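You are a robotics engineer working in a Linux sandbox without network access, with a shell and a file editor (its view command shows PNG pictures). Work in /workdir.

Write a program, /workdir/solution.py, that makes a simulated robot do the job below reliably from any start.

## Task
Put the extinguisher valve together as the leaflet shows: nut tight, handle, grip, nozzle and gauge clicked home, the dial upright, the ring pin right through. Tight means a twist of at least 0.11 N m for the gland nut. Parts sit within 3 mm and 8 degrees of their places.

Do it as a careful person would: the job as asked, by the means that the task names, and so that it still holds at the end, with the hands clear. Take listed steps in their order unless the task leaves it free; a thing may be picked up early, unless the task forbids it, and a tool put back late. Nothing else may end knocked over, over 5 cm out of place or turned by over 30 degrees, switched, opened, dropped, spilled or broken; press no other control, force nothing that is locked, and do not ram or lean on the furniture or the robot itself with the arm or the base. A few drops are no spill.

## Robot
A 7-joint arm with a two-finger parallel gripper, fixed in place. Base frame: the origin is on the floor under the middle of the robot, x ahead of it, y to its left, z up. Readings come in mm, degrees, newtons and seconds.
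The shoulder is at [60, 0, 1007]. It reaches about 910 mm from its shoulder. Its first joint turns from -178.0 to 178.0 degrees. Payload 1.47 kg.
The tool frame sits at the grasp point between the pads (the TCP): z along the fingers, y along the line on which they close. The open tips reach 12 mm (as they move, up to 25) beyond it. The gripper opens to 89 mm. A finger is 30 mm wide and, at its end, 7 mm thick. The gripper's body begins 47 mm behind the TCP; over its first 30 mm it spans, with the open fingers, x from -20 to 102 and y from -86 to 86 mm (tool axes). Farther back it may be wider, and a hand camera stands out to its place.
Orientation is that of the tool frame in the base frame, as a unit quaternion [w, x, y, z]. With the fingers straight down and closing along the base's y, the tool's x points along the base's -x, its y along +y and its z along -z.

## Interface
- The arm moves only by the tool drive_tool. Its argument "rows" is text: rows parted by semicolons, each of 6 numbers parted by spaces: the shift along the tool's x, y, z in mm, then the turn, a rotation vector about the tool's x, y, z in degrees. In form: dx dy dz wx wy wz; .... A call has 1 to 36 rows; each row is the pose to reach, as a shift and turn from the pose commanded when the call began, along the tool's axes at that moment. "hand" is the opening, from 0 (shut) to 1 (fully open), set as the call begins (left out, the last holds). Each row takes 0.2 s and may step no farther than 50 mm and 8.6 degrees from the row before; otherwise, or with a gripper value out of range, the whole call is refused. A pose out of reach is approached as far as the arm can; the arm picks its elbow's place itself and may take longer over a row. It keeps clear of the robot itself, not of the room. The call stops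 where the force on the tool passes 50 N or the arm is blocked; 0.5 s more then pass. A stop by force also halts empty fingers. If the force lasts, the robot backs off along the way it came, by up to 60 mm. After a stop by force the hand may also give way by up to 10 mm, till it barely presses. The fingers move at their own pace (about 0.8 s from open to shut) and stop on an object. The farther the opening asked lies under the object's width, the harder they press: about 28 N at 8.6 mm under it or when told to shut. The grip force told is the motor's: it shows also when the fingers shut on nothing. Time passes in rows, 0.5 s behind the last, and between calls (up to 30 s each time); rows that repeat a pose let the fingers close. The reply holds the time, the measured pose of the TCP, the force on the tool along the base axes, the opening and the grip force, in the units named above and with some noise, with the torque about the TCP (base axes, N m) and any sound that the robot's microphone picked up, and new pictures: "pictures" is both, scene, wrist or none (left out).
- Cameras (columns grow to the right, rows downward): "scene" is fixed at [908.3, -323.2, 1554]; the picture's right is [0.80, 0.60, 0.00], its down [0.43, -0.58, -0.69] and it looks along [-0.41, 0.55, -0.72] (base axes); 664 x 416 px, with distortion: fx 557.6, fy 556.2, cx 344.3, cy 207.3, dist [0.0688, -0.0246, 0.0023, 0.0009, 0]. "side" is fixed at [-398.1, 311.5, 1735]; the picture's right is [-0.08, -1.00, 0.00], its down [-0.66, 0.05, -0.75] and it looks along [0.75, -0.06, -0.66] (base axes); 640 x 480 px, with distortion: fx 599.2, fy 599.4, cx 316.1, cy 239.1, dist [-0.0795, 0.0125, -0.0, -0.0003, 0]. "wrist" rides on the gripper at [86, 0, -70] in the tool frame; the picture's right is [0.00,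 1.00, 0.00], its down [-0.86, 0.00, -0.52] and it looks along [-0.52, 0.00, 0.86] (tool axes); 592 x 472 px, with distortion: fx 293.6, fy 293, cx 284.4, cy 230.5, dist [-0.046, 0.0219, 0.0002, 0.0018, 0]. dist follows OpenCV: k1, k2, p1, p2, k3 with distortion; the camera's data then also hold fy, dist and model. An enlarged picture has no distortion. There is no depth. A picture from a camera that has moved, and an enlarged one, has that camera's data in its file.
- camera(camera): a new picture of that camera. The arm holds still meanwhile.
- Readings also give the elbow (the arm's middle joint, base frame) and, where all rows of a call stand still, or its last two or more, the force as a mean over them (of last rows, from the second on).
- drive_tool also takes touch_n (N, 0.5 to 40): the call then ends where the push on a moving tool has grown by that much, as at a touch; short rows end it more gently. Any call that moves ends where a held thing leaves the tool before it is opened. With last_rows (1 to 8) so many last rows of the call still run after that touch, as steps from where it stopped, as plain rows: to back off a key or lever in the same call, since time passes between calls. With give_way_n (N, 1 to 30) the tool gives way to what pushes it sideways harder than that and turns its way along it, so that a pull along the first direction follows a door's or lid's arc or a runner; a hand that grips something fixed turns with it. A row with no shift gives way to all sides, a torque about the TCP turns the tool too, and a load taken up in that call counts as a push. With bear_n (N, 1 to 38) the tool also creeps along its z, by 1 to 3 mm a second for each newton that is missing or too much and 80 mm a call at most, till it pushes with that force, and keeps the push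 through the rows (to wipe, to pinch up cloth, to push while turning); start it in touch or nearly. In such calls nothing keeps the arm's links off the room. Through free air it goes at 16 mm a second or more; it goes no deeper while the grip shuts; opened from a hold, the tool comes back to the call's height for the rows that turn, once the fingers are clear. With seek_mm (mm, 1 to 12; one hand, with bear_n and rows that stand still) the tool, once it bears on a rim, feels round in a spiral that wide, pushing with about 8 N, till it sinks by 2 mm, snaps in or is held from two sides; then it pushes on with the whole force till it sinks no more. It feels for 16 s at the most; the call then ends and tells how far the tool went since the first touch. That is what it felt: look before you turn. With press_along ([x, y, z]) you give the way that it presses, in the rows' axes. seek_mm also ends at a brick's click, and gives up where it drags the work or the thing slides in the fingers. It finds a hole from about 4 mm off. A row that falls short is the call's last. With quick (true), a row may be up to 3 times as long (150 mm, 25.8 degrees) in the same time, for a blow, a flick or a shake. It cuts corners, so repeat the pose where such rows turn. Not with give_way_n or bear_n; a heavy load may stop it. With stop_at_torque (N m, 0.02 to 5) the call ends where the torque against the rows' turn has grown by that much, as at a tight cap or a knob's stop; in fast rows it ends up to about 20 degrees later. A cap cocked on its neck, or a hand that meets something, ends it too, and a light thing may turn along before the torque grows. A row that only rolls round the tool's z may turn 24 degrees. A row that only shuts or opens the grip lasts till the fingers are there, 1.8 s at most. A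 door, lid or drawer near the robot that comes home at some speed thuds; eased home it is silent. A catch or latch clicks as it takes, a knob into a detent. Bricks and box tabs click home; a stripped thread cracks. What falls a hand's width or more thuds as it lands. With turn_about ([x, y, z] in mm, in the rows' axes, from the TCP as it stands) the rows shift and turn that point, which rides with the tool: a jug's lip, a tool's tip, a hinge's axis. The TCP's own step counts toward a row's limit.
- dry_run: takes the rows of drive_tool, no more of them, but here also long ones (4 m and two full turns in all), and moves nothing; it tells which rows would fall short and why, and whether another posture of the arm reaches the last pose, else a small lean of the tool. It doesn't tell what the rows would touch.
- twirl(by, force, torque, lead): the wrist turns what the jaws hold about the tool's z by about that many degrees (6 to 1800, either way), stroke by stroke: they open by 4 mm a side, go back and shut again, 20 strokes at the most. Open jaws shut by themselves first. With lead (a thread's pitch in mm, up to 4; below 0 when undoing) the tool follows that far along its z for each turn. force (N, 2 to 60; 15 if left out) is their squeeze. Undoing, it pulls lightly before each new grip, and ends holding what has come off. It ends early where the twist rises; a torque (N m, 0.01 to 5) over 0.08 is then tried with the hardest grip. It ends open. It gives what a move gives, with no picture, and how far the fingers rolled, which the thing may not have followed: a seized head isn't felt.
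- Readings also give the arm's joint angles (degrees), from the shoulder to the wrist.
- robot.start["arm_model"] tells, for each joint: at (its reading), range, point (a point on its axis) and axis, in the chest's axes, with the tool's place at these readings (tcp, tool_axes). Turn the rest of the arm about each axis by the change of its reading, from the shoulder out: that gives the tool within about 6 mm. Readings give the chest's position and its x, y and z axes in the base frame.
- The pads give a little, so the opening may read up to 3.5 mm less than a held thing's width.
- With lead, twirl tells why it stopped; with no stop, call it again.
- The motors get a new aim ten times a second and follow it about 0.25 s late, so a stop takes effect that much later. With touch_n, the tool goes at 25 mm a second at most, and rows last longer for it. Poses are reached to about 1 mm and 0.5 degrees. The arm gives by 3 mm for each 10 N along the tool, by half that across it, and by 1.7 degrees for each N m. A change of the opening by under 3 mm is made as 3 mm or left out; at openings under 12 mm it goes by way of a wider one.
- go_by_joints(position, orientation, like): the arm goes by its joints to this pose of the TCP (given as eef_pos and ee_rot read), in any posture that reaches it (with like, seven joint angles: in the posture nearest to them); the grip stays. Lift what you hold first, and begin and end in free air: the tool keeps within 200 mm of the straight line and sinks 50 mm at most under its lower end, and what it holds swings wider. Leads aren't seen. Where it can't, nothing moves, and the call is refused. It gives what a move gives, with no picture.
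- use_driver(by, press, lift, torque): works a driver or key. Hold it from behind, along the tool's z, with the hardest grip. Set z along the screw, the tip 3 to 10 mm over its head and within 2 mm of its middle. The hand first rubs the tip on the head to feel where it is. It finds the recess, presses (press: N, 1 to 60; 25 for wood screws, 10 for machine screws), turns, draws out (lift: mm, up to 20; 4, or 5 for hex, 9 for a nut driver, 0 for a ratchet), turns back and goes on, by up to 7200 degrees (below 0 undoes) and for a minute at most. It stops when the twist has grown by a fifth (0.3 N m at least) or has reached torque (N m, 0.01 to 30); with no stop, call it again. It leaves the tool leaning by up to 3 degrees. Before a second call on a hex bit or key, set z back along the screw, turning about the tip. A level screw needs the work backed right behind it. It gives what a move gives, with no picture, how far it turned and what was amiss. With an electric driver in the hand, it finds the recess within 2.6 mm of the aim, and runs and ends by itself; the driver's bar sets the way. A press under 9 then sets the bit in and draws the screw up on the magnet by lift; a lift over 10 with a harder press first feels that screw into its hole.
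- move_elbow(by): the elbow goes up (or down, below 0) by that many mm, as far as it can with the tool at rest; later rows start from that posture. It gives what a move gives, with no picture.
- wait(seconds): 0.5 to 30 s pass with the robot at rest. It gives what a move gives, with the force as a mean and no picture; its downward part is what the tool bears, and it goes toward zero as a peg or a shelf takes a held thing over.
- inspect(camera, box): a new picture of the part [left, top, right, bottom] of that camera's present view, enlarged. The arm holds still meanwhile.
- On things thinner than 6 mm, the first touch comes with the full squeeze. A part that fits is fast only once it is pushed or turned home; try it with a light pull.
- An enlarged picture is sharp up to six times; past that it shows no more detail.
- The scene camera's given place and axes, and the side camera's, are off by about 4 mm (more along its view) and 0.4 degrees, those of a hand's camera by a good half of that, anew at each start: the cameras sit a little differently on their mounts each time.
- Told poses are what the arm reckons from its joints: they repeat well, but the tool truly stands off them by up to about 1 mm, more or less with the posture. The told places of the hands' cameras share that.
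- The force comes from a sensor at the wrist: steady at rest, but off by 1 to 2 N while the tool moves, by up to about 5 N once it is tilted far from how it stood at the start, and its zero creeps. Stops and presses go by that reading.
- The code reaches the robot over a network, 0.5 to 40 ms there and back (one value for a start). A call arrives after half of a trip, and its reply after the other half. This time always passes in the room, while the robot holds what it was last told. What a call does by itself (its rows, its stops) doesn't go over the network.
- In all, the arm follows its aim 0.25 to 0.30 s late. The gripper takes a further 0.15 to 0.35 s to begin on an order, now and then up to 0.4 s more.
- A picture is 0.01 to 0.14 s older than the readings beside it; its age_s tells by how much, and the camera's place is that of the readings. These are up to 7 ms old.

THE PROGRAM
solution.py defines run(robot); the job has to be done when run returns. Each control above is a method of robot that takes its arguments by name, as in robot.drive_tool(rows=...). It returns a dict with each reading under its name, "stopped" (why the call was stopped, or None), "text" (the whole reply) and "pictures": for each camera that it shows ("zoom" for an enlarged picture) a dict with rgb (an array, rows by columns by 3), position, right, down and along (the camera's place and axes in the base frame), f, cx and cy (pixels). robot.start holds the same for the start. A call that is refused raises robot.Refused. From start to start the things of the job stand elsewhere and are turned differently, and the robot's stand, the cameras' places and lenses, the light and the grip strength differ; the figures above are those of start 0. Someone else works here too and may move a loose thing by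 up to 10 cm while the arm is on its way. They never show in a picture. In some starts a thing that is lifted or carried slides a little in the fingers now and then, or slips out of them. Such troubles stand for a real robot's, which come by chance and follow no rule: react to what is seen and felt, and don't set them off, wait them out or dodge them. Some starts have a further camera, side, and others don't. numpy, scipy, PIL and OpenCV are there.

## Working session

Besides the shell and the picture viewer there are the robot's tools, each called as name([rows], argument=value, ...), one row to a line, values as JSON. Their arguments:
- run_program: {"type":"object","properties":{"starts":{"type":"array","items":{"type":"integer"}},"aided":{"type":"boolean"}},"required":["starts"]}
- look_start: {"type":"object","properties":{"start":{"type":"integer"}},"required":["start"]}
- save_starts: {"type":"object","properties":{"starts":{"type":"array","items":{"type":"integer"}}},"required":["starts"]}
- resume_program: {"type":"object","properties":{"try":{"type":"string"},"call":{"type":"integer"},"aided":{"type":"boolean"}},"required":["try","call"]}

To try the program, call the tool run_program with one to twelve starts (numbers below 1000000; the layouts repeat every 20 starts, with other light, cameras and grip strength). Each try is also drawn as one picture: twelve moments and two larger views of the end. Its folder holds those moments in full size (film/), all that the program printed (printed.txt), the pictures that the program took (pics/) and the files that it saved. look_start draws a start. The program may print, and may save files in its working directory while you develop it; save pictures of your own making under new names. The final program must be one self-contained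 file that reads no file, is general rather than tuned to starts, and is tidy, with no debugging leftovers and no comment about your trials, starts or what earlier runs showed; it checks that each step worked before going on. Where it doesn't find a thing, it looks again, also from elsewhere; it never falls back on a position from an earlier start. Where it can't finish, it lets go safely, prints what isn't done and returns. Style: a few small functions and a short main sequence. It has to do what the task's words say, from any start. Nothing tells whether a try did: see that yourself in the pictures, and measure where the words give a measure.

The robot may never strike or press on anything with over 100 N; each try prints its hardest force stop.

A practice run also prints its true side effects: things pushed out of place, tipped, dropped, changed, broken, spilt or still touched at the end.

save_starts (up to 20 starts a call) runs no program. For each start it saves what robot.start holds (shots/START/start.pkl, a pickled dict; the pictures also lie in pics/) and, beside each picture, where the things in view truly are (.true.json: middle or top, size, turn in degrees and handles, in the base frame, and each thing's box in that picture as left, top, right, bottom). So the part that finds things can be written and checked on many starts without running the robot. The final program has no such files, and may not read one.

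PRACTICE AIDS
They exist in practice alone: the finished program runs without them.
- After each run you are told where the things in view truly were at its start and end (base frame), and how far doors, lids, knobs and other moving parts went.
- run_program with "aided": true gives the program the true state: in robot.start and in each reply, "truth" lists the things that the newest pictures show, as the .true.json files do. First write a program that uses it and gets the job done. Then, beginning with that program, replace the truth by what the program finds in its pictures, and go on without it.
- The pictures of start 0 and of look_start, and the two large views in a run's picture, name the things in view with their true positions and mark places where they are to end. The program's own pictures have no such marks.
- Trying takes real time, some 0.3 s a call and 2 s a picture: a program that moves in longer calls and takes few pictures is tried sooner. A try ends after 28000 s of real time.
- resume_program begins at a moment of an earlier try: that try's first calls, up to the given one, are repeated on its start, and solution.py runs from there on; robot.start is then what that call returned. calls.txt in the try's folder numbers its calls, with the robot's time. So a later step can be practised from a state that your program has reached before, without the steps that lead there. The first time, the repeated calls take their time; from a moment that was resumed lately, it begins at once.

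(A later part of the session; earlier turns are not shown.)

```bash
cd /workdir && ls && ls src dev runs && wc -l src/* && cat dev/build.sh
```

```text
__pycache__
dev
pics
runs
shots
solution.py
src
start0
v
dev:
base0.py
body.pkl
body2.pkl
build.sh
e1.py
e10.py
e11.py
e2.py
e3.py
e4.py
e5.py
e6.py
e7.py
e8.py
e9.py
ed.py
ex.py
g1.py
k1.py
kin1.py
lib.py
m1.py
m2.py
m3.py
m4.py
m5.py
t1.py
t10.py
t11.py
t12.py
t2.py
t3.py
t4.py
t5.py
t6.py
t7.py
t8.py
t9.py
tools.py
vis0.py
x_common.py
x_log.py
x_note.py

runs:
002_start1
003_start2
004_start2
005_start2
006_start2
007_start2
008_start2
009_start2
010_start2
011_start2
012_start2
013_start2
014_start0
015_start0
015_start1
015_start2
015_start3
015_start4
015_start5
015_start6
015_start7
015_start8
015_start9
016_start10
016_start11
016_start12
016_start13
016_start14
016_start15
016_start16
016_start17
016_start18
016_start19
017_start21
017_start23
017_start24
017_start27
017_start28
017_start32
017_start33
017_start34
017_start36
017_start39
018_start23
018_start24
018_start28
018_start33
018_start34
018_start36
019_start2
019_start5

src:
1_geometry.py
2_models.py
3_vision.py
4_arm.py
5_parts.py
6_cell.py
7_find.py
8_plan.py
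9_job.py
  231 src/1_geometry.py
  128 src/2_models.py
  224 src/3_vision.py
  142 src/4_arm.py
  121 src/5_parts.py
  115 src/6_cell.py
  193 src/7_find.py
  100 src/8_plan.py
   76 src/9_job.py
 1330 total
#!/bin/bash
# usage: build.sh [extra dev files...]  -> solution.py ; dev/lib.py is the importable copy without extras
cd /workdir; cat src/*.py > dev/lib.py; cat dev/lib.py "$@" > solution.py; python3 -m py_compile solution.py
```

```bash
cd /workdir && cat src/1_geometry.py src/2_models.py src/3_vision.py
```

```text
"""Assemble the extinguisher valve in the leaflet's order.

Every thing is a small solid model, found by matching its edges in pictures of the wrist camera.
Grasps are chosen by checking the hand against those models and against the arm's reach.
Lengths are in mm, angles in degrees, poses are 4 x 4 matrices in the robot's base frame.
"""
from contextlib import suppress
from dataclasses import dataclass, replace
from functools import cached_property, lru_cache, partial
from itertools import chain, product

import cv2
import numpy as np
from scipy.spatial import ConvexHull
from scipy.spatial.transform import Rotation

X, Y, Z = np.eye(3)
SAME = np.eye(4)
COLOURS = ("blue", "red", "green", "gold", "dark", "bright", "wood")


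class Trouble(Exception):
    """A step did not work out."""


class Lost(Trouble):
    """Trying the step again would not help."""


# ---------------------------------------------------------------- poses

def norm(v):
    return np.sqrt(np.square(v).sum(-1))


def unit(v):
    return np.asarray(v, float) / (norm(v)[..., None] + 1e-12)


def pose(R=np.eye(3), p=(0, 0, 0)):
    T = np.eye(4)
    T[:3, :3], T[:3, 3] = R, p
    return T


def shift(v):
    return pose(p=v)


def nudge(d):
    """Pose from a shift and a rotation vector."""
    return pose(Rotation.from_rotvec(d[3:], degrees=True).as_matrix(), d[:3])


def twist(T):
    """Shift and rotation vector of a pose."""
    return np.r_[T[:3, 3], Rotation.from_matrix(T[:3, :3]).as_rotvec(degrees=True)]


def turn(axis, angle):
    return nudge(np.r_[0, 0, 0, unit(axis) * angle])


def frame(z, x, p=(0, 0, 0)):
    z = unit(z)
    y = unit(np.cross(z, x))
    return pose(np.column_stack([np.cross(y, z), y, z]), p)


def inv(T):
    return pose(T[:3, :3].T, -T[:3, :3].T @ T[:3, 3])


def apply(T, points):
    return np.asarray(points) @ T[:3, :3].T + T[:3, 3]


def heading(azimuth, elevation=0):
    a, e = np.radians([azimuth, elevation])
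    return np.array([np.cos(a) * np.cos(e), np.sin(a) * np.cos(e), np.sin(e)])


def angle(a, b):
    return np.degrees(np.arccos(np.clip(np.dot(unit(a), unit(b)), -1, 1)))


def spins(step, end=360):
    return [turn(Z, a) for a in np.arange(0, end, step)]


def around(axis, count):
    F = frame(axis, np.eye(3)[np.argmin(np.abs(axis))])
    a = (np.arange(count) + .5) * 2 * np.pi / count
    return np.outer(np.cos(a), F[:3, 0]) + np.outer(np.sin(a), F[:3, 1])


def grid(xs, ys, z=0.):
    return np.array([(x, y, z) for x in xs for y in ys], float)


# ---------------------------------------------------------------- solid models

def rect(x0, x1, y0, y1, bevel=0):
    if not bevel:
        return [(x0, y0), (x1, y0), (x1, y1), (x0, y1)]
    return [(x0 + bevel, y0), (x1 - bevel, y0), (x1, y0 + bevel), (x1, y1 - bevel),
            (x1 - bevel, y1), (x0 + bevel, y1), (x0, y1 - bevel), (x0, y0 + bevel)]


class Shape:
    """Convex solids with the edges and colours that a camera sees of them."""

    def __init__(self, pitch=1.5):
        self.pitch = pitch
        self.edges = np.zeros((0, 8))      # point, tangent, radius of a round outline, its slope
        self.cloud = np.zeros((0, 3))
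        self.solids = []
        self.painted, self.colours = np.zeros((0, 3)), np.zeros(0, int)

    def add(self, points, tangent, radius=0., slope=0.):
        for side in (1, -1) if np.any(radius) else (1,):
            one = side * np.ones(len(points))
            rows = np.column_stack([points, np.broadcast_to(tangent, points.shape), one * radius, one * slope])
            self.edges = np.vstack([self.edges, rows])

    def line(self, a, b, r0=0., r1=0.):
        a, b = np.array(a, float), np.array(b, float)
        count = int(norm(b - a) / self.pitch)
        t = (np.arange(count) + .5) / max(count, 1)
        self.add(a + np.outer(t, b - a), unit(b - a), r0 + t * (r1 - r0), (r1 - r0) / norm(b - a))
        return self

    def path(self, *points):
            self.line(a, b)
        return self

    def circle(self, centre, axis, radius, tube=0.):
        out = around(axis, max(12, int(2 * np.pi * radius / self.pitch)))
        self.add(centre + radius * out, np.cross(axis, out), tube)
        if tube:
            self.cloud = np.vstack([self.cloud] + [centre + radius * out + tube * d for d in (out, axis, -axis)])
        return self

    def solid(self, foot, top):
        planes = ConvexHull(np.vstack([foot, top])).equations
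        self.solids.append(planes[np.unique(planes.round(3), axis=0, return_index=True)[1]])
        ends = [(c, np.roll(c, 1, 0)) for c in (foot, top)] + [(foot, top)]
        lines = [np.linspace(a, b, int(norm(b - a) / (2.5 * self.pitch)) + 1, endpoint=False)
                 for starts, stops in ends for a, b in zip(starts, stops)]
        self.cloud = np.vstack([self.cloud, (foot + top).mean(0) / 2] + lines)

    def prism(self, outline, low, high, axis=2):
        foot, top = (np.insert(np.array(outline, float), axis, v, axis=1) for v in (low, high))
        self.solid(foot, top)
        self.path(*foot, foot[0]).path(*top, top[0])
        for a, b in zip(foot, top):
            self.line(a, b)
        return self

    def cone(self, z0, r0, z1, r1, rims=(0, 1), origin=(0, 0, 0), axis=Z):
        ends = [(origin + axis * z0, r0), (origin + axis * z1, r1)]
        self.solid(*(c + r * around(axis, 14) for c, r in ends))
        self.line(ends[0][0], ends[1][0], r0, r1)
        for i in rims:
            self.circle(ends[i][0], axis, ends[i][1])
        return self

    def paint(self, colour, points):
        self.painted = np.vstack([self.painted, points])
        self.colours = np.r_[self.colours, [COLOURS.index(colour)] * len(points)]
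        return self

    @cached_property
    def planes(self):
        most = max(map(len, self.solids))
        return np.array([np.resize(s, (most, 4)) for s in self.solids], np.float32).transpose(1, 0, 2)

    @cached_property
    def middle(self):
        return (self.cloud.min(0) + self.cloud.max(0)) / 2

    @cached_property
    def radius(self):
        return norm(self.cloud - self.middle).max()

    def heights(self, points):
        """Height of each point over each face: faces x solids x points."""
        return self.planes[..., :3] @ points.T.astype(np.float32) + self.planes[..., 3:]

    def contains(self, points):
        return self.heights(points).max(0).min(0) < 0

    def distances(self, points, moves, within):
        """Least distance to the points, up to `within`, after each of some moves of them all."""
        reach = within + norm(moves).max()
        heights = self.heights(points[norm(points - self.middle) < self.radius + reach])
        solids, near = np.nonzero(heights.max(0) < reach)
        rises = self.planes[..., :3] @ moves.T.astype(np.float32)
        return (heights[:, solids, near, None] + rises[:, solids]).max(0).min(0, initial=within)

    def hides(self, points, eye, shrink):
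        start = self.heights(points) + shrink
        rate = self.heights(eye[None]) + shrink - start
        t = -start / np.where(np.abs(rate) < 1e-6, 1e-6, rate)
        enter = np.maximum(np.where(rate < 0, t, 0).max(0), 0)
        return (enter < np.where(rate >= 0, t, 1 - 18 / norm(eye - points)).min(0)).any(0)

    def outline(self, eye, most):
        edges = self.edges[np.linspace(0, len(self.edges) - 1, min(most, len(self.edges))).astype(int)]
        side = unit(np.cross(edges[:, 3:6], eye - edges[:, :3]))
        return edges[:, :3] + edges[:, 6:7] * side, edges[:, 3:6] + edges[:, 7:8] * side


def bottom(shape, T):
    return (shape.cloud @ T[2, :3]).min() + T[2, 3]


def clearances(shape, T, moves, others, within):
    """Least gap, up to `within`, between other placed shapes and a placed shape after each of some moves."""
    gaps = np.full(len(moves), float(within))
    for other, U in others:
        D = inv(U) @ T
        if norm(apply(D, shape.middle) - other.middle) < shape.radius + other.radius + within + norm(moves).max():
            gaps = np.minimum(gaps, other.distances(apply(D, shape.cloud), moves @ U[:3, :3], within))
            gaps = np.minimum(gaps, shape.distances(apply(inv(D), other.cloud), -moves @ T[:3, :3], within))
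    return gaps


def clearance(shape, T, others, within=30.):
    return clearances(shape, T, np.zeros((1, 3)), others, within)[0]
# ---------------------------------------------------------------- the hand and the things

FULL_OPENING = 89.
CAMERA = frame([-.5177, 0, .8555], Y, [86, 0, -70])


def tip_reach(opening):
    """How far the finger tips stand beyond the TCP: the fingers swing on links."""
    return np.sqrt(55 ** 2 - (opening / 2 - 8.8) ** 2) - 29.6


@lru_cache(None)
def hand_shape(opening, sweep=0):
    """The hand at an opening, with the room that its fingers take to open by `sweep` more."""
    shape, tip = Shape(4), tip_reach(opening)
    inner, outer, elbow = opening / 2, (opening + sweep) / 2, 52 + .385 * (opening + sweep)
    for k in (1, -1):
        shape.prism(rect(k * inner, k * (outer + 7), tip - 20, tip), -15, 15, 0)
        link = [(inner, tip - 20), (outer + 13, tip - 20), (outer + 20, tip - 42), (elbow, -38), (elbow, -62), (inner, -62)]
        shape.prism([(k * y, z) for y, z in link], -16, 16, 0)
    shape.pitch = 10
    shape.prism([(-20, -47), (20, -47), (38, -140), (-38, -140)], -52, 52, 1)
    shape.prism(rect(-62, -25, -130, -85), -20, 20, 1)
    shape.prism([(70, -79), (102, -60), (116, -85), (86, -104)], -18, 18, 1)
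    shape.prism([(90, -85), (98, -95), (38, -135), (30, -125)], -6, 6, 1)
    return shape.prism(rect(-50, 50, -50, 50, 29), -290, -140)


def body_shape():
    """The valve body on its jig: x towards the nozzle's port, the gauge's port towards -y."""
    shape = Shape(3).prism(rect(-49.6, 49.6, -39.7, 39.7), 0, 9.8).prism(rect(-71.9, 71.9, -11.9, 11.9), 0, 3.7)
    shape.pitch = 2
    shape.cone(10, 19, 35, 19, [1]).cone(35, 15.5, 45, 15.5, []).prism(rect(-20, 20, -18, 18, 3), 45, 77)
    shape.prism(rect(-15, 15, -14, 14, 1.5), 76, 87.5).cone(87, 11, 98.3, 11, [1]).circle(98.6 * Z, Z, 8.4)
    for axis, face in ((X, 30), (-Y, 28)):
        shape.cone(17, 9.5, face - .3, 9.5, [1], 60 * Z, axis).circle(60 * Z + (face - 1.4) * axis, axis, 4.8)
    shape.paint("blue", grid((-42, -25, 25, 42), (-15, 0, 15, 32), 10)).paint("blue", grid((-54, 54), (-8, 8), 4))
    return shape.paint("gold", [(0, -17.5, 72), (19.5, 0, 72), (0, 17.5, 60), (-19.5, 0, 60), (13, 0, 88), (-13, 0, 88)])


def holder_shape():
    """The parts' holder, with a peg at both ends because they are hard to tell apart."""
    shape = Shape(4).prism(rect(-55, 55, -85, 85, 4), 0, 17.8)
    for k in (1, -1):
        shape.solid(*((30 * k, 60 * k, z) + 4 * around(Z, 8) for z in (17, 25)))
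    return shape.paint("dark", grid((-47, 0, 47), (-77, -30, 30, 77), 18))


def leaflet_shape():
    """The leaflet on its stand, from the middle of its lower edge backwards."""
    shape = Shape(10).path((-210, 60, 105), (-210, 0, 0), (210, 0, 0), (210, 60, 105))
    shape.solid(*(np.array([(x, 0, 0), (x, 200, 0), (x, 165, 275), (x, 150, 275)]) for x in (-212, 212)))
    shape.paint("bright", grid(range(-200, 201, 25), (3,), 7))
    return shape.paint("wood", grid(range(-200, 201, 50), (-10,))).paint("wood", grid((-222, 222), (-5, 0, 5)))


def spring_shape():
    shape = Shape(1).cone(.5, 6.9, 23.5, 6.9).circle(.5 * Z, Z, 5.1).circle(23.5 * Z, Z, 5.1)
    shape.paint("bright", [6.9 * d + z * Z for z in (6, 12, 18) for d in around(Z, 10)])
    return shape.paint("bright", [6 * d + z * Z for z in (.5, 23.5) for d in around(Z, 8)])


def stem_shape():
    shape = Shape(1).cone(0, 4, 9, 4, [0]).cone(9, 7.8, 12.4, 7.8).cone(12.4, 7.9, 16, 7.9, [1])
    shape.cone(16, 4, 42.7, 4, []).cone(42.7, 4, 44, 2.8, [1])
    return shape.paint("gold", [4 * d + z * Z for z in (22, 30, 38) for d in around(Z, 6)])


def nut_shape():
    shape = Shape(1.2).cone(0, 13.3, 16, 13.3).circle(16 * Z, Z, 4.9).circle(0 * Z, Z, 10.8)
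    return shape.paint("bright", [r * d + z * Z for r, z in ((9, 16), (13.3, 5), (13.3, 11), (12, 0)) for d in around(Z, 10)])


def bonnet_shape():
    """A part of the job next door that looks much like the nut."""
    shape = Shape(1.5).cone(0, 15.5, 18, 15.5).circle(18 * Z, Z, 4.2)
    return shape.paint("bright", 10 * around(Z, 8) + 18 * Z)


def handle_shape():
    shape = Shape(2).prism(rect(-20.9, 25, -18.6, 18.6), 0, 11.8).prism(rect(-89, -20.9, .5, 9.8), -9.4, 9.4, 1)
    cheek = [(-20.9, 11.8), (25, 11.8), (25, 48.3), (19.2, 54), (-15.1, 54), (-20.9, 48.3)]
    for k in (1, -1):
        shape.prism(cheek, 15.8 * k, 18.8 * k, 1).circle(np.array([-12, 18.8 * k, 42]), Y, 3)
        shape.paint("dark", [(x, 18.8 * k, z) for x in (-14, 2, 18) for z in (8, 28, 48)])
        shape.paint("dark", [(x, 9.4 * k, 5) for x in range(-84, -25, 11)])
    shape.paint("dark", grid(range(-84, -25, 11), (0,), 10))
    return shape.cone(-16, 3, 16, 3, [], (20, 0, 46.5), Y)


def grip_shape():
    side = [(-107, 0), (8.6, 0), (8.6, 12), (4.8, 15.8), (-39, 15.8), (-104.6, 9.3), (-107, 5)]
    shape = Shape(2).prism(side, -13.8, 13.8, 1)
    for y in (-13.8, 13.8):
        shape.path((-3.6, y, 0), (-3.6, y, 3), (3.6, y, 3), (3.6, y, 0))
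        shape.paint("red", [(x, y, 5) for x in range(-100, 0, 19)])
    for x in range(-100, 5, 20):
        shape.paint("red", grid((x,), (-9, 9), min(15.8, 19.7 + .1 * x))).paint("red", grid((x,), (-9, 9), 0))
    return shape


def pin_shape():
    shape = Shape(1.2).cone(0, 1.9, 45.3, 1.9, []).circle(59.5 * Z, Y, 12.8, 1.5)
    return shape.paint("gold", 12.8 * around(Y, 12) + 59.5 * Z)


def gauge_shape():
    """The dial faces +z, with the green field towards +y."""
    shape = Shape(1.2).cone(0, 4.5, 10, 4.5, [0]).cone(10, 15, 23.4, 15).cone(23.4, 15, 24.7, 13.8, [1])
    dial = 24.7 * Z
    shape.path(*(dial + 11.4 * heading(a) for a in np.linspace(20, 160, 19)))
    for a in (20, 66.7, 113.3):
        shape.line(dial + 2.5 * heading(a), dial + 11 * heading(a))
    for colour, a in (("gold", 43), ("green", 90), ("red", 137)):
        shape.paint(colour, [dial + 8 * heading(a - 7), dial + 8 * heading(a + 7)])
    shape.paint("bright", [dial + 7 * heading(a) for a in (230, 270, 310)]).paint("bright", 15 * around(Z, 12) + 17 * Z)
    return shape.paint("gold", 9 * around(Z, 6) + 10 * Z)


def nozzle_shape():
    shape = Shape(1.2).cone(0, 3.2, 1.2, 4.4, [0]).cone(1.2, 4.4, 9, 4.4, []).cone(9, 8, 19, 8, [0])
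    shape.cone(19, 8, 20.8, 6.8, []).cone(20.8, 6.8, 55.2, 11.5, [1])
    return shape.paint("dark", [r * d + z * Z for z, r in ((14, 8), (30, 8.1), (40, 9.4), (50, 10.8)) for d in around(Z, 7)])


BODY, HOLDER, LEAFLET = body_shape(), holder_shape(), leaflet_shape()
UPRIGHT = Shape(4).cone(10, 19, 45, 19).prism(rect(-20, 30, -28, 18, 5), 45, 77).cone(77, 16, 99, 11)
SOCKETS = grid((-30, 30), (-60, 0, 60))


# ---------------------------------------------------------------- pictures

BINS = 8
WOOD = np.array([120, 100, 73])


def ramp(x, zero, one):
    return np.clip((x - zero) / (one - zero), 0, 1)


class View:
    """An undistorted picture with its camera's pose and whatever of the hand may hide things in it."""

    def __init__(self, picture, mount=SAME, screens=(), wood=WOOD):
        self.rgb, self.f, self.centre = picture["rgb"], picture["f"], np.array([picture["cx"], picture["cy"]])
        if "dist" in picture:
            K = np.array([[self.f, 0, self.centre[0]], [0, self.f, self.centre[1]], [0, 0, 1]])
            self.rgb = cv2.undistort(self.rgb, K, np.array(picture["dist"], float))
        self.told = frame(picture["along"], picture["right"], picture["position"])
        self.T = self.told @ mount
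        self.screens, self.wood = list(screens), wood
        self.size = np.array(self.rgb.shape[1::-1])
        self.cache = {}

    @property
    def eye(self):
        return self.T[:3, 3]

    @property
    def lens(self):
        return np.array([[self.f, 0, self.centre[0]], [0, self.f, self.centre[1]], [0, 0, 1]]) @ self.T[:3, :3].T

    def project(self, points):
        local = (points - self.eye) @ self.T[:3, :3]
        return self.centre + self.f * local[..., :2] / np.maximum(local[..., 2:], 1), local[..., 2]

    def covers(self, points, margin=3):
        uv = self.project(points)[0]
        return ((uv > margin) & (uv < self.size - 1 - margin)).all(-1)

    def sees(self, points, others=()):
        seen = self.covers(points)
        for shape, T in [*self.screens, *others]:
            seen[seen] = ~shape.hides(apply(inv(T), points[seen]), apply(inv(T), self.eye), -.7)
        return seen

    @cached_property
    def clear(self):
        """Map of the pixels that no screen takes up."""
        columns, rows = self.size // 8
        pixels = grid((np.arange(columns) + .5) * self.size[0] / columns, (np.arange(rows) + .5) * self.size[1] / rows, 1)
        seen = self.sees(self.eye + 900 * pixels @ np.linalg.inv(self.lens).T).reshape(columns, rows).T
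        return cv2.resize(np.uint8(seen), (self.size + 1) // 2, interpolation=cv2.INTER_NEAREST)

    def read(self, image, points):
        """A map's values at the points, and 0 beyond its borders."""
        u, v = np.rint(self.project(points)[0] / 2).astype(int).T
        return image[np.clip(v, 0, image.shape[0] - 1), np.clip(u, 0, image.shape[1] - 1)] * self.covers(points)

    def on_plane(self, uv, z):
        ray = self.T[:3, :3] @ np.r_[(uv - self.centre) / self.f, 1]
        return self.eye + ray * (z - self.eye[2]) / ray[2]

    def smooth(self, sigma, low=(0, 0), high=(None, None)):
        return cv2.GaussianBlur(np.sqrt(self.rgb[low[1]:high[1], low[0]:high[0]] + np.float32(8)), (0, 0), max(1, sigma))

    def sample(self, uv, sigma):
        low = np.maximum(uv.min((0, 1)) - 3 * sigma - 3, 0).astype(int)
        image = self.smooth(sigma, low, (uv.max((0, 1)) + 3 * sigma + 4).astype(int))
        return cv2.remap(image, np.float32(uv - low), None, cv2.INTER_LINEAR, borderMode=cv2.BORDER_REPLICATE)

    def colours(self):
        """How much each pixel looks like each of COLOURS, judged against the bench's wood."""
        r, g, b = np.log((self.smooth(1) ** 2 - 6) / np.float32(self.wood + 2)).transpose(2, 0, 1)
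        blue, red, gold = ramp(b - r, .72, .92), ramp(r - g, .25, .55), ramp(g - b, .15, .4)
        grey = ramp(b - r, .25, .42) * (1 - blue)
        wood = ramp(b - r, .32, .2) * (1 - red) * (1 - gold)
        return [blue, red, ramp(g - r, .35, .6) * ramp(g - b, -.3, -.1), gold * (1 - red),
                grey * ramp(g, -.1, -.35), grey * ramp(g, -.35, -.1), wood]

    def evidence(self, slack):
        """Maps in per cent at half size: how near an edge of each direction lies, then how near each colour."""
        slack = int(np.clip(round(1.5 ** round(np.log(slack) / np.log(1.5))), 2, 17))
        if slack not in self.cache:
            image = self.smooth(slack / 3)
            gx, gy = (cv2.Sobel(image, -1, *d) * max(1, slack / 3) / 8 for d in ((1, 0), (0, 1)))
            strength = ramp(np.sqrt((gx * gx + gy * gy).sum(2)), .05, .25)
            direction = np.arctan2(2 * (gx * gy).sum(2), (gx * gx - gy * gy).sum(2))
            disc = cv2.getStructuringElement(cv2.MORPH_ELLIPSE, (2 * (slack // 2) + 1,) * 2)
            edges = (strength * ramp(np.cos(direction - 2 * np.pi * k / BINS), .5, .9) for k in range(BINS))
            edges = np.array([cv2.GaussianBlur(cv2.dilate(m, disc), (0, 0), slack / 3)[::2, ::2] for m in edges])
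            colours = [cv2.dilate(m, disc)[::2, ::2] for m in self.colours()]
            self.cache[slack] = np.int8(100 * np.concatenate([edges - .5 * np.roll(edges, BINS // 2, 0), colours]))
        return self.cache[slack]


def visible_edges(shape, T, view, most=2000):
    """Points of the edges that the shape turns to the camera, and the edges' normals in the picture."""
    eye = apply(inv(T), view.eye)
    points, tangents = shape.outline(eye, most)
    front = ~shape.hides(points, eye, .3)
    points, tangents = apply(T, points[front]), tangents[front] @ T[:3, :3].T
    uv, depth = view.project(points)
    along = view.project(points + tangents)[0] - uv
    keep = norm(along) * depth / view.f > .25
    return points[keep], unit(along[keep])[:, ::-1] * [1, -1]


def match_edges(shape, T, view, reach, others):
    """For each visible edge point: its place, its plane's normal, the way to the picture's edge, that edge's strength."""
    points, normals = visible_edges(shape, T, view)
    seen = view.sees(points, others)
    points, normals = points[seen], normals[seen]
    if not len(points):
        return points, points, np.zeros(0), np.zeros(0)
    uv, depth = view.project(points)
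    scale = view.f / np.median(depth)
    step = max(reach * scale, 2.5) / 8
    line = uv[:, None] + step * np.arange(-10, 11)[:, None] * normals[:, None]
    aside = max(1.5, .35 * scale) * normals[:, None, ::-1] * [1, -1]
    profile = view.sample(np.vstack([line - aside, line, line + aside]), .7 * step).reshape(3, -1, 21, 3).mean(0)
    slope = norm(profile[:, 2:] - profile[:, :-2]) * max(1, .7 * step) / (2 * step)
    before, here, after = slope[:, :-2], slope[:, 1:-1], slope[:, 2:]
    peaks = (here > before) & (here >= after)
    best = (peaks * np.sqrt(here) * np.exp(-.7 * (np.arange(-8, 9) / 8) ** 2)).argmax(1)
    a, b, c, found = (v[np.arange(len(best)), best] for v in (before, here, after, peaks))
    offset = step * (best - 8 + np.clip(.5 * (a - c) / np.minimum(a - 2 * b + c, -1e-6), -.5, .5))
    planes = np.column_stack([normals, -(normals * (uv - view.centre)).sum(1) / view.f]) @ view.T[:3, :3].T
    return points, planes, offset * depth / view.f, found * ramp(b, .04, .24)


def motion_rows(points, planes, F):
    """How the points move along the plane normals under small shifts and turns of frame F."""
    n = planes @ F[:3, :3]
    return np.hstack([n, np.radians(np.cross(apply(inv(F), points), n))])


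def fit(shape, T, views, play, others=(), axes=None, reaches=(2.5, 1.7, 1.2, .8, .5, .5), mount_play=None, tolerance=.4):
    """Refine a pose by its edges; `play` is its uncertainty along and about `axes` (else the base's, at its middle).

    With `mount_play` the views' common camera mount is refined too. Returns the pose and the share of edges found.
    """
    F = shift(apply(T, shape.middle)) if axes is None else axes
    prior = np.diag(.5 / np.maximum(np.r_[play, mount_play or [0] * 6], 1e-3)) ** 2
    start, mounts, x = T, [v.T for v in views], np.zeros(12)
    for reach in reaches:
        matches = [match_edges(shape, T, v, reach, others) for v in views]
        J = np.vstack([np.hstack([motion_rows(*m[:2], F), -motion_rows(*m[:2], v.T)]) for m, v in zip(matches, views)])
        offset, strength = (np.concatenate([m[i] for m in matches]) for i in (2, 3))
        share = np.concatenate([np.full(len(m[2]), 16 / max(len(m[2]), 40)) for m in matches])
        step = np.zeros(12)
        for _ in range(6):
            weight = share * strength / (1 + ((offset - J @ step) / (reach / 3)) ** 2)
            step = np.linalg.solve(J.T * weight @ J + prior, J.T @ (weight * offset) - prior @ x)
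        x += step
        T = F @ nudge(x[:6]) @ inv(F) @ start
        for view, mount in zip(views, mounts):
            view.T = mount @ nudge(x[6:]) if mount_play else mount
    return T, (strength * (np.abs(offset - J @ step) < tolerance)).sum() / max(len(offset), 20)


def edge_marks(shape, T, view):
    """Edge points of a placed shape, and the evidence map in which each should score."""
    points, normals = visible_edges(shape, T, view, 150)
    return points, np.round(np.arctan2(normals[:, 1], normals[:, 0]) * BINS / np.pi).astype(int) % BINS


def colour_marks(shape, T, view):
    """Painted points of a placed shape and their maps. Bright metal mirrors the bench except near its top."""
    points = apply(T, shape.painted)
    mirroring = (shape.colours == COLOURS.index("bright")) & (points[:, 2] < points[:, 2].max() - 4)
    front = ~shape.hides(shape.painted, apply(inv(T), view.eye), .6) & ~mirroring
    return points[front], BINS + shape.colours[front]


def support(marks, shape, T, spots, views, slack):
    """How well the views bear out the marks of the shape at pose T, shifted to each of some close-lying spots."""
    middle, total, weight = spots.mean(0), np.zeros(len(spots)), np.zeros(len(spots))
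    for view in views:
        points, kinds = marks(shape, shift(middle) @ T, view)
        if len(points):
            maps = view.evidence(slack * view.f / norm(middle + T[:3, 3] - view.eye))
            rays, moves = (np.float32(view.lens @ p.T) for p in (points - view.eye, spots - middle))
            u, v, w = rays[:, None] + moves[..., None]
            u, v = u / (2 * w), v / (2 * w)
            inside = cv2.remap(view.clear, u, v, cv2.INTER_NEAREST)
            values = cv2.remap(maps.reshape(-1, maps.shape[2]), u, v + np.float32(kinds * maps.shape[1]), cv2.INTER_NEAREST)
            total += (values * inside).mean(1) / 100
            weight += inside.mean(1)
    return total / np.maximum(weight + .03, .8)


def scores(shape, T, spots, views, slack):
    """Edges and colours together; the edges are tried only where the colours fit."""
    marks = support(colour_marks, shape, T, spots, views, slack) / 3
    likely = marks > .15
    if likely.any():
        marks[likely] += support(edge_marks, shape, T, spots[likely], views, slack) * 2 / 3
    return marks


def search(shape, poses, spots, views, slack, count=6):
    """The best few distinct placements among the poses shifted to the spots, as (score, pose)."""
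    if not len(spots):
        return []
    found = []
    tiles = np.unique(np.floor((spots[:, :2] - spots[:, :2].min(0)) / 80), axis=0, return_inverse=True)[1].ravel()
    for near in (spots[tiles == tile] for tile in range(tiles.max() + 1)):
        middle = near.mean(0) + 15 * Z
        facing = sorted(views, key=lambda v: angle(middle - v.eye, v.T[:3, 2]) + 40 * (1 - v.read(v.clear, near + 15 * Z).mean()))
        for T in poses:
            marks = scores(shape, T, near, facing[:3 + int(shape.radius > 200)], slack)
            found += [(marks[i], shift(near[i]) @ T) for i in np.argsort(-marks)[:6] if marks[i] > .3]
    best = []
    for mark, T in sorted(found, key=lambda f: -f[0]):
        if all(norm(apply(T, shape.middle) - apply(U, shape.middle)) > 15 for _, U in best):
            best.append((mark, T))
            if len(best) == count:
                break
    return best
```

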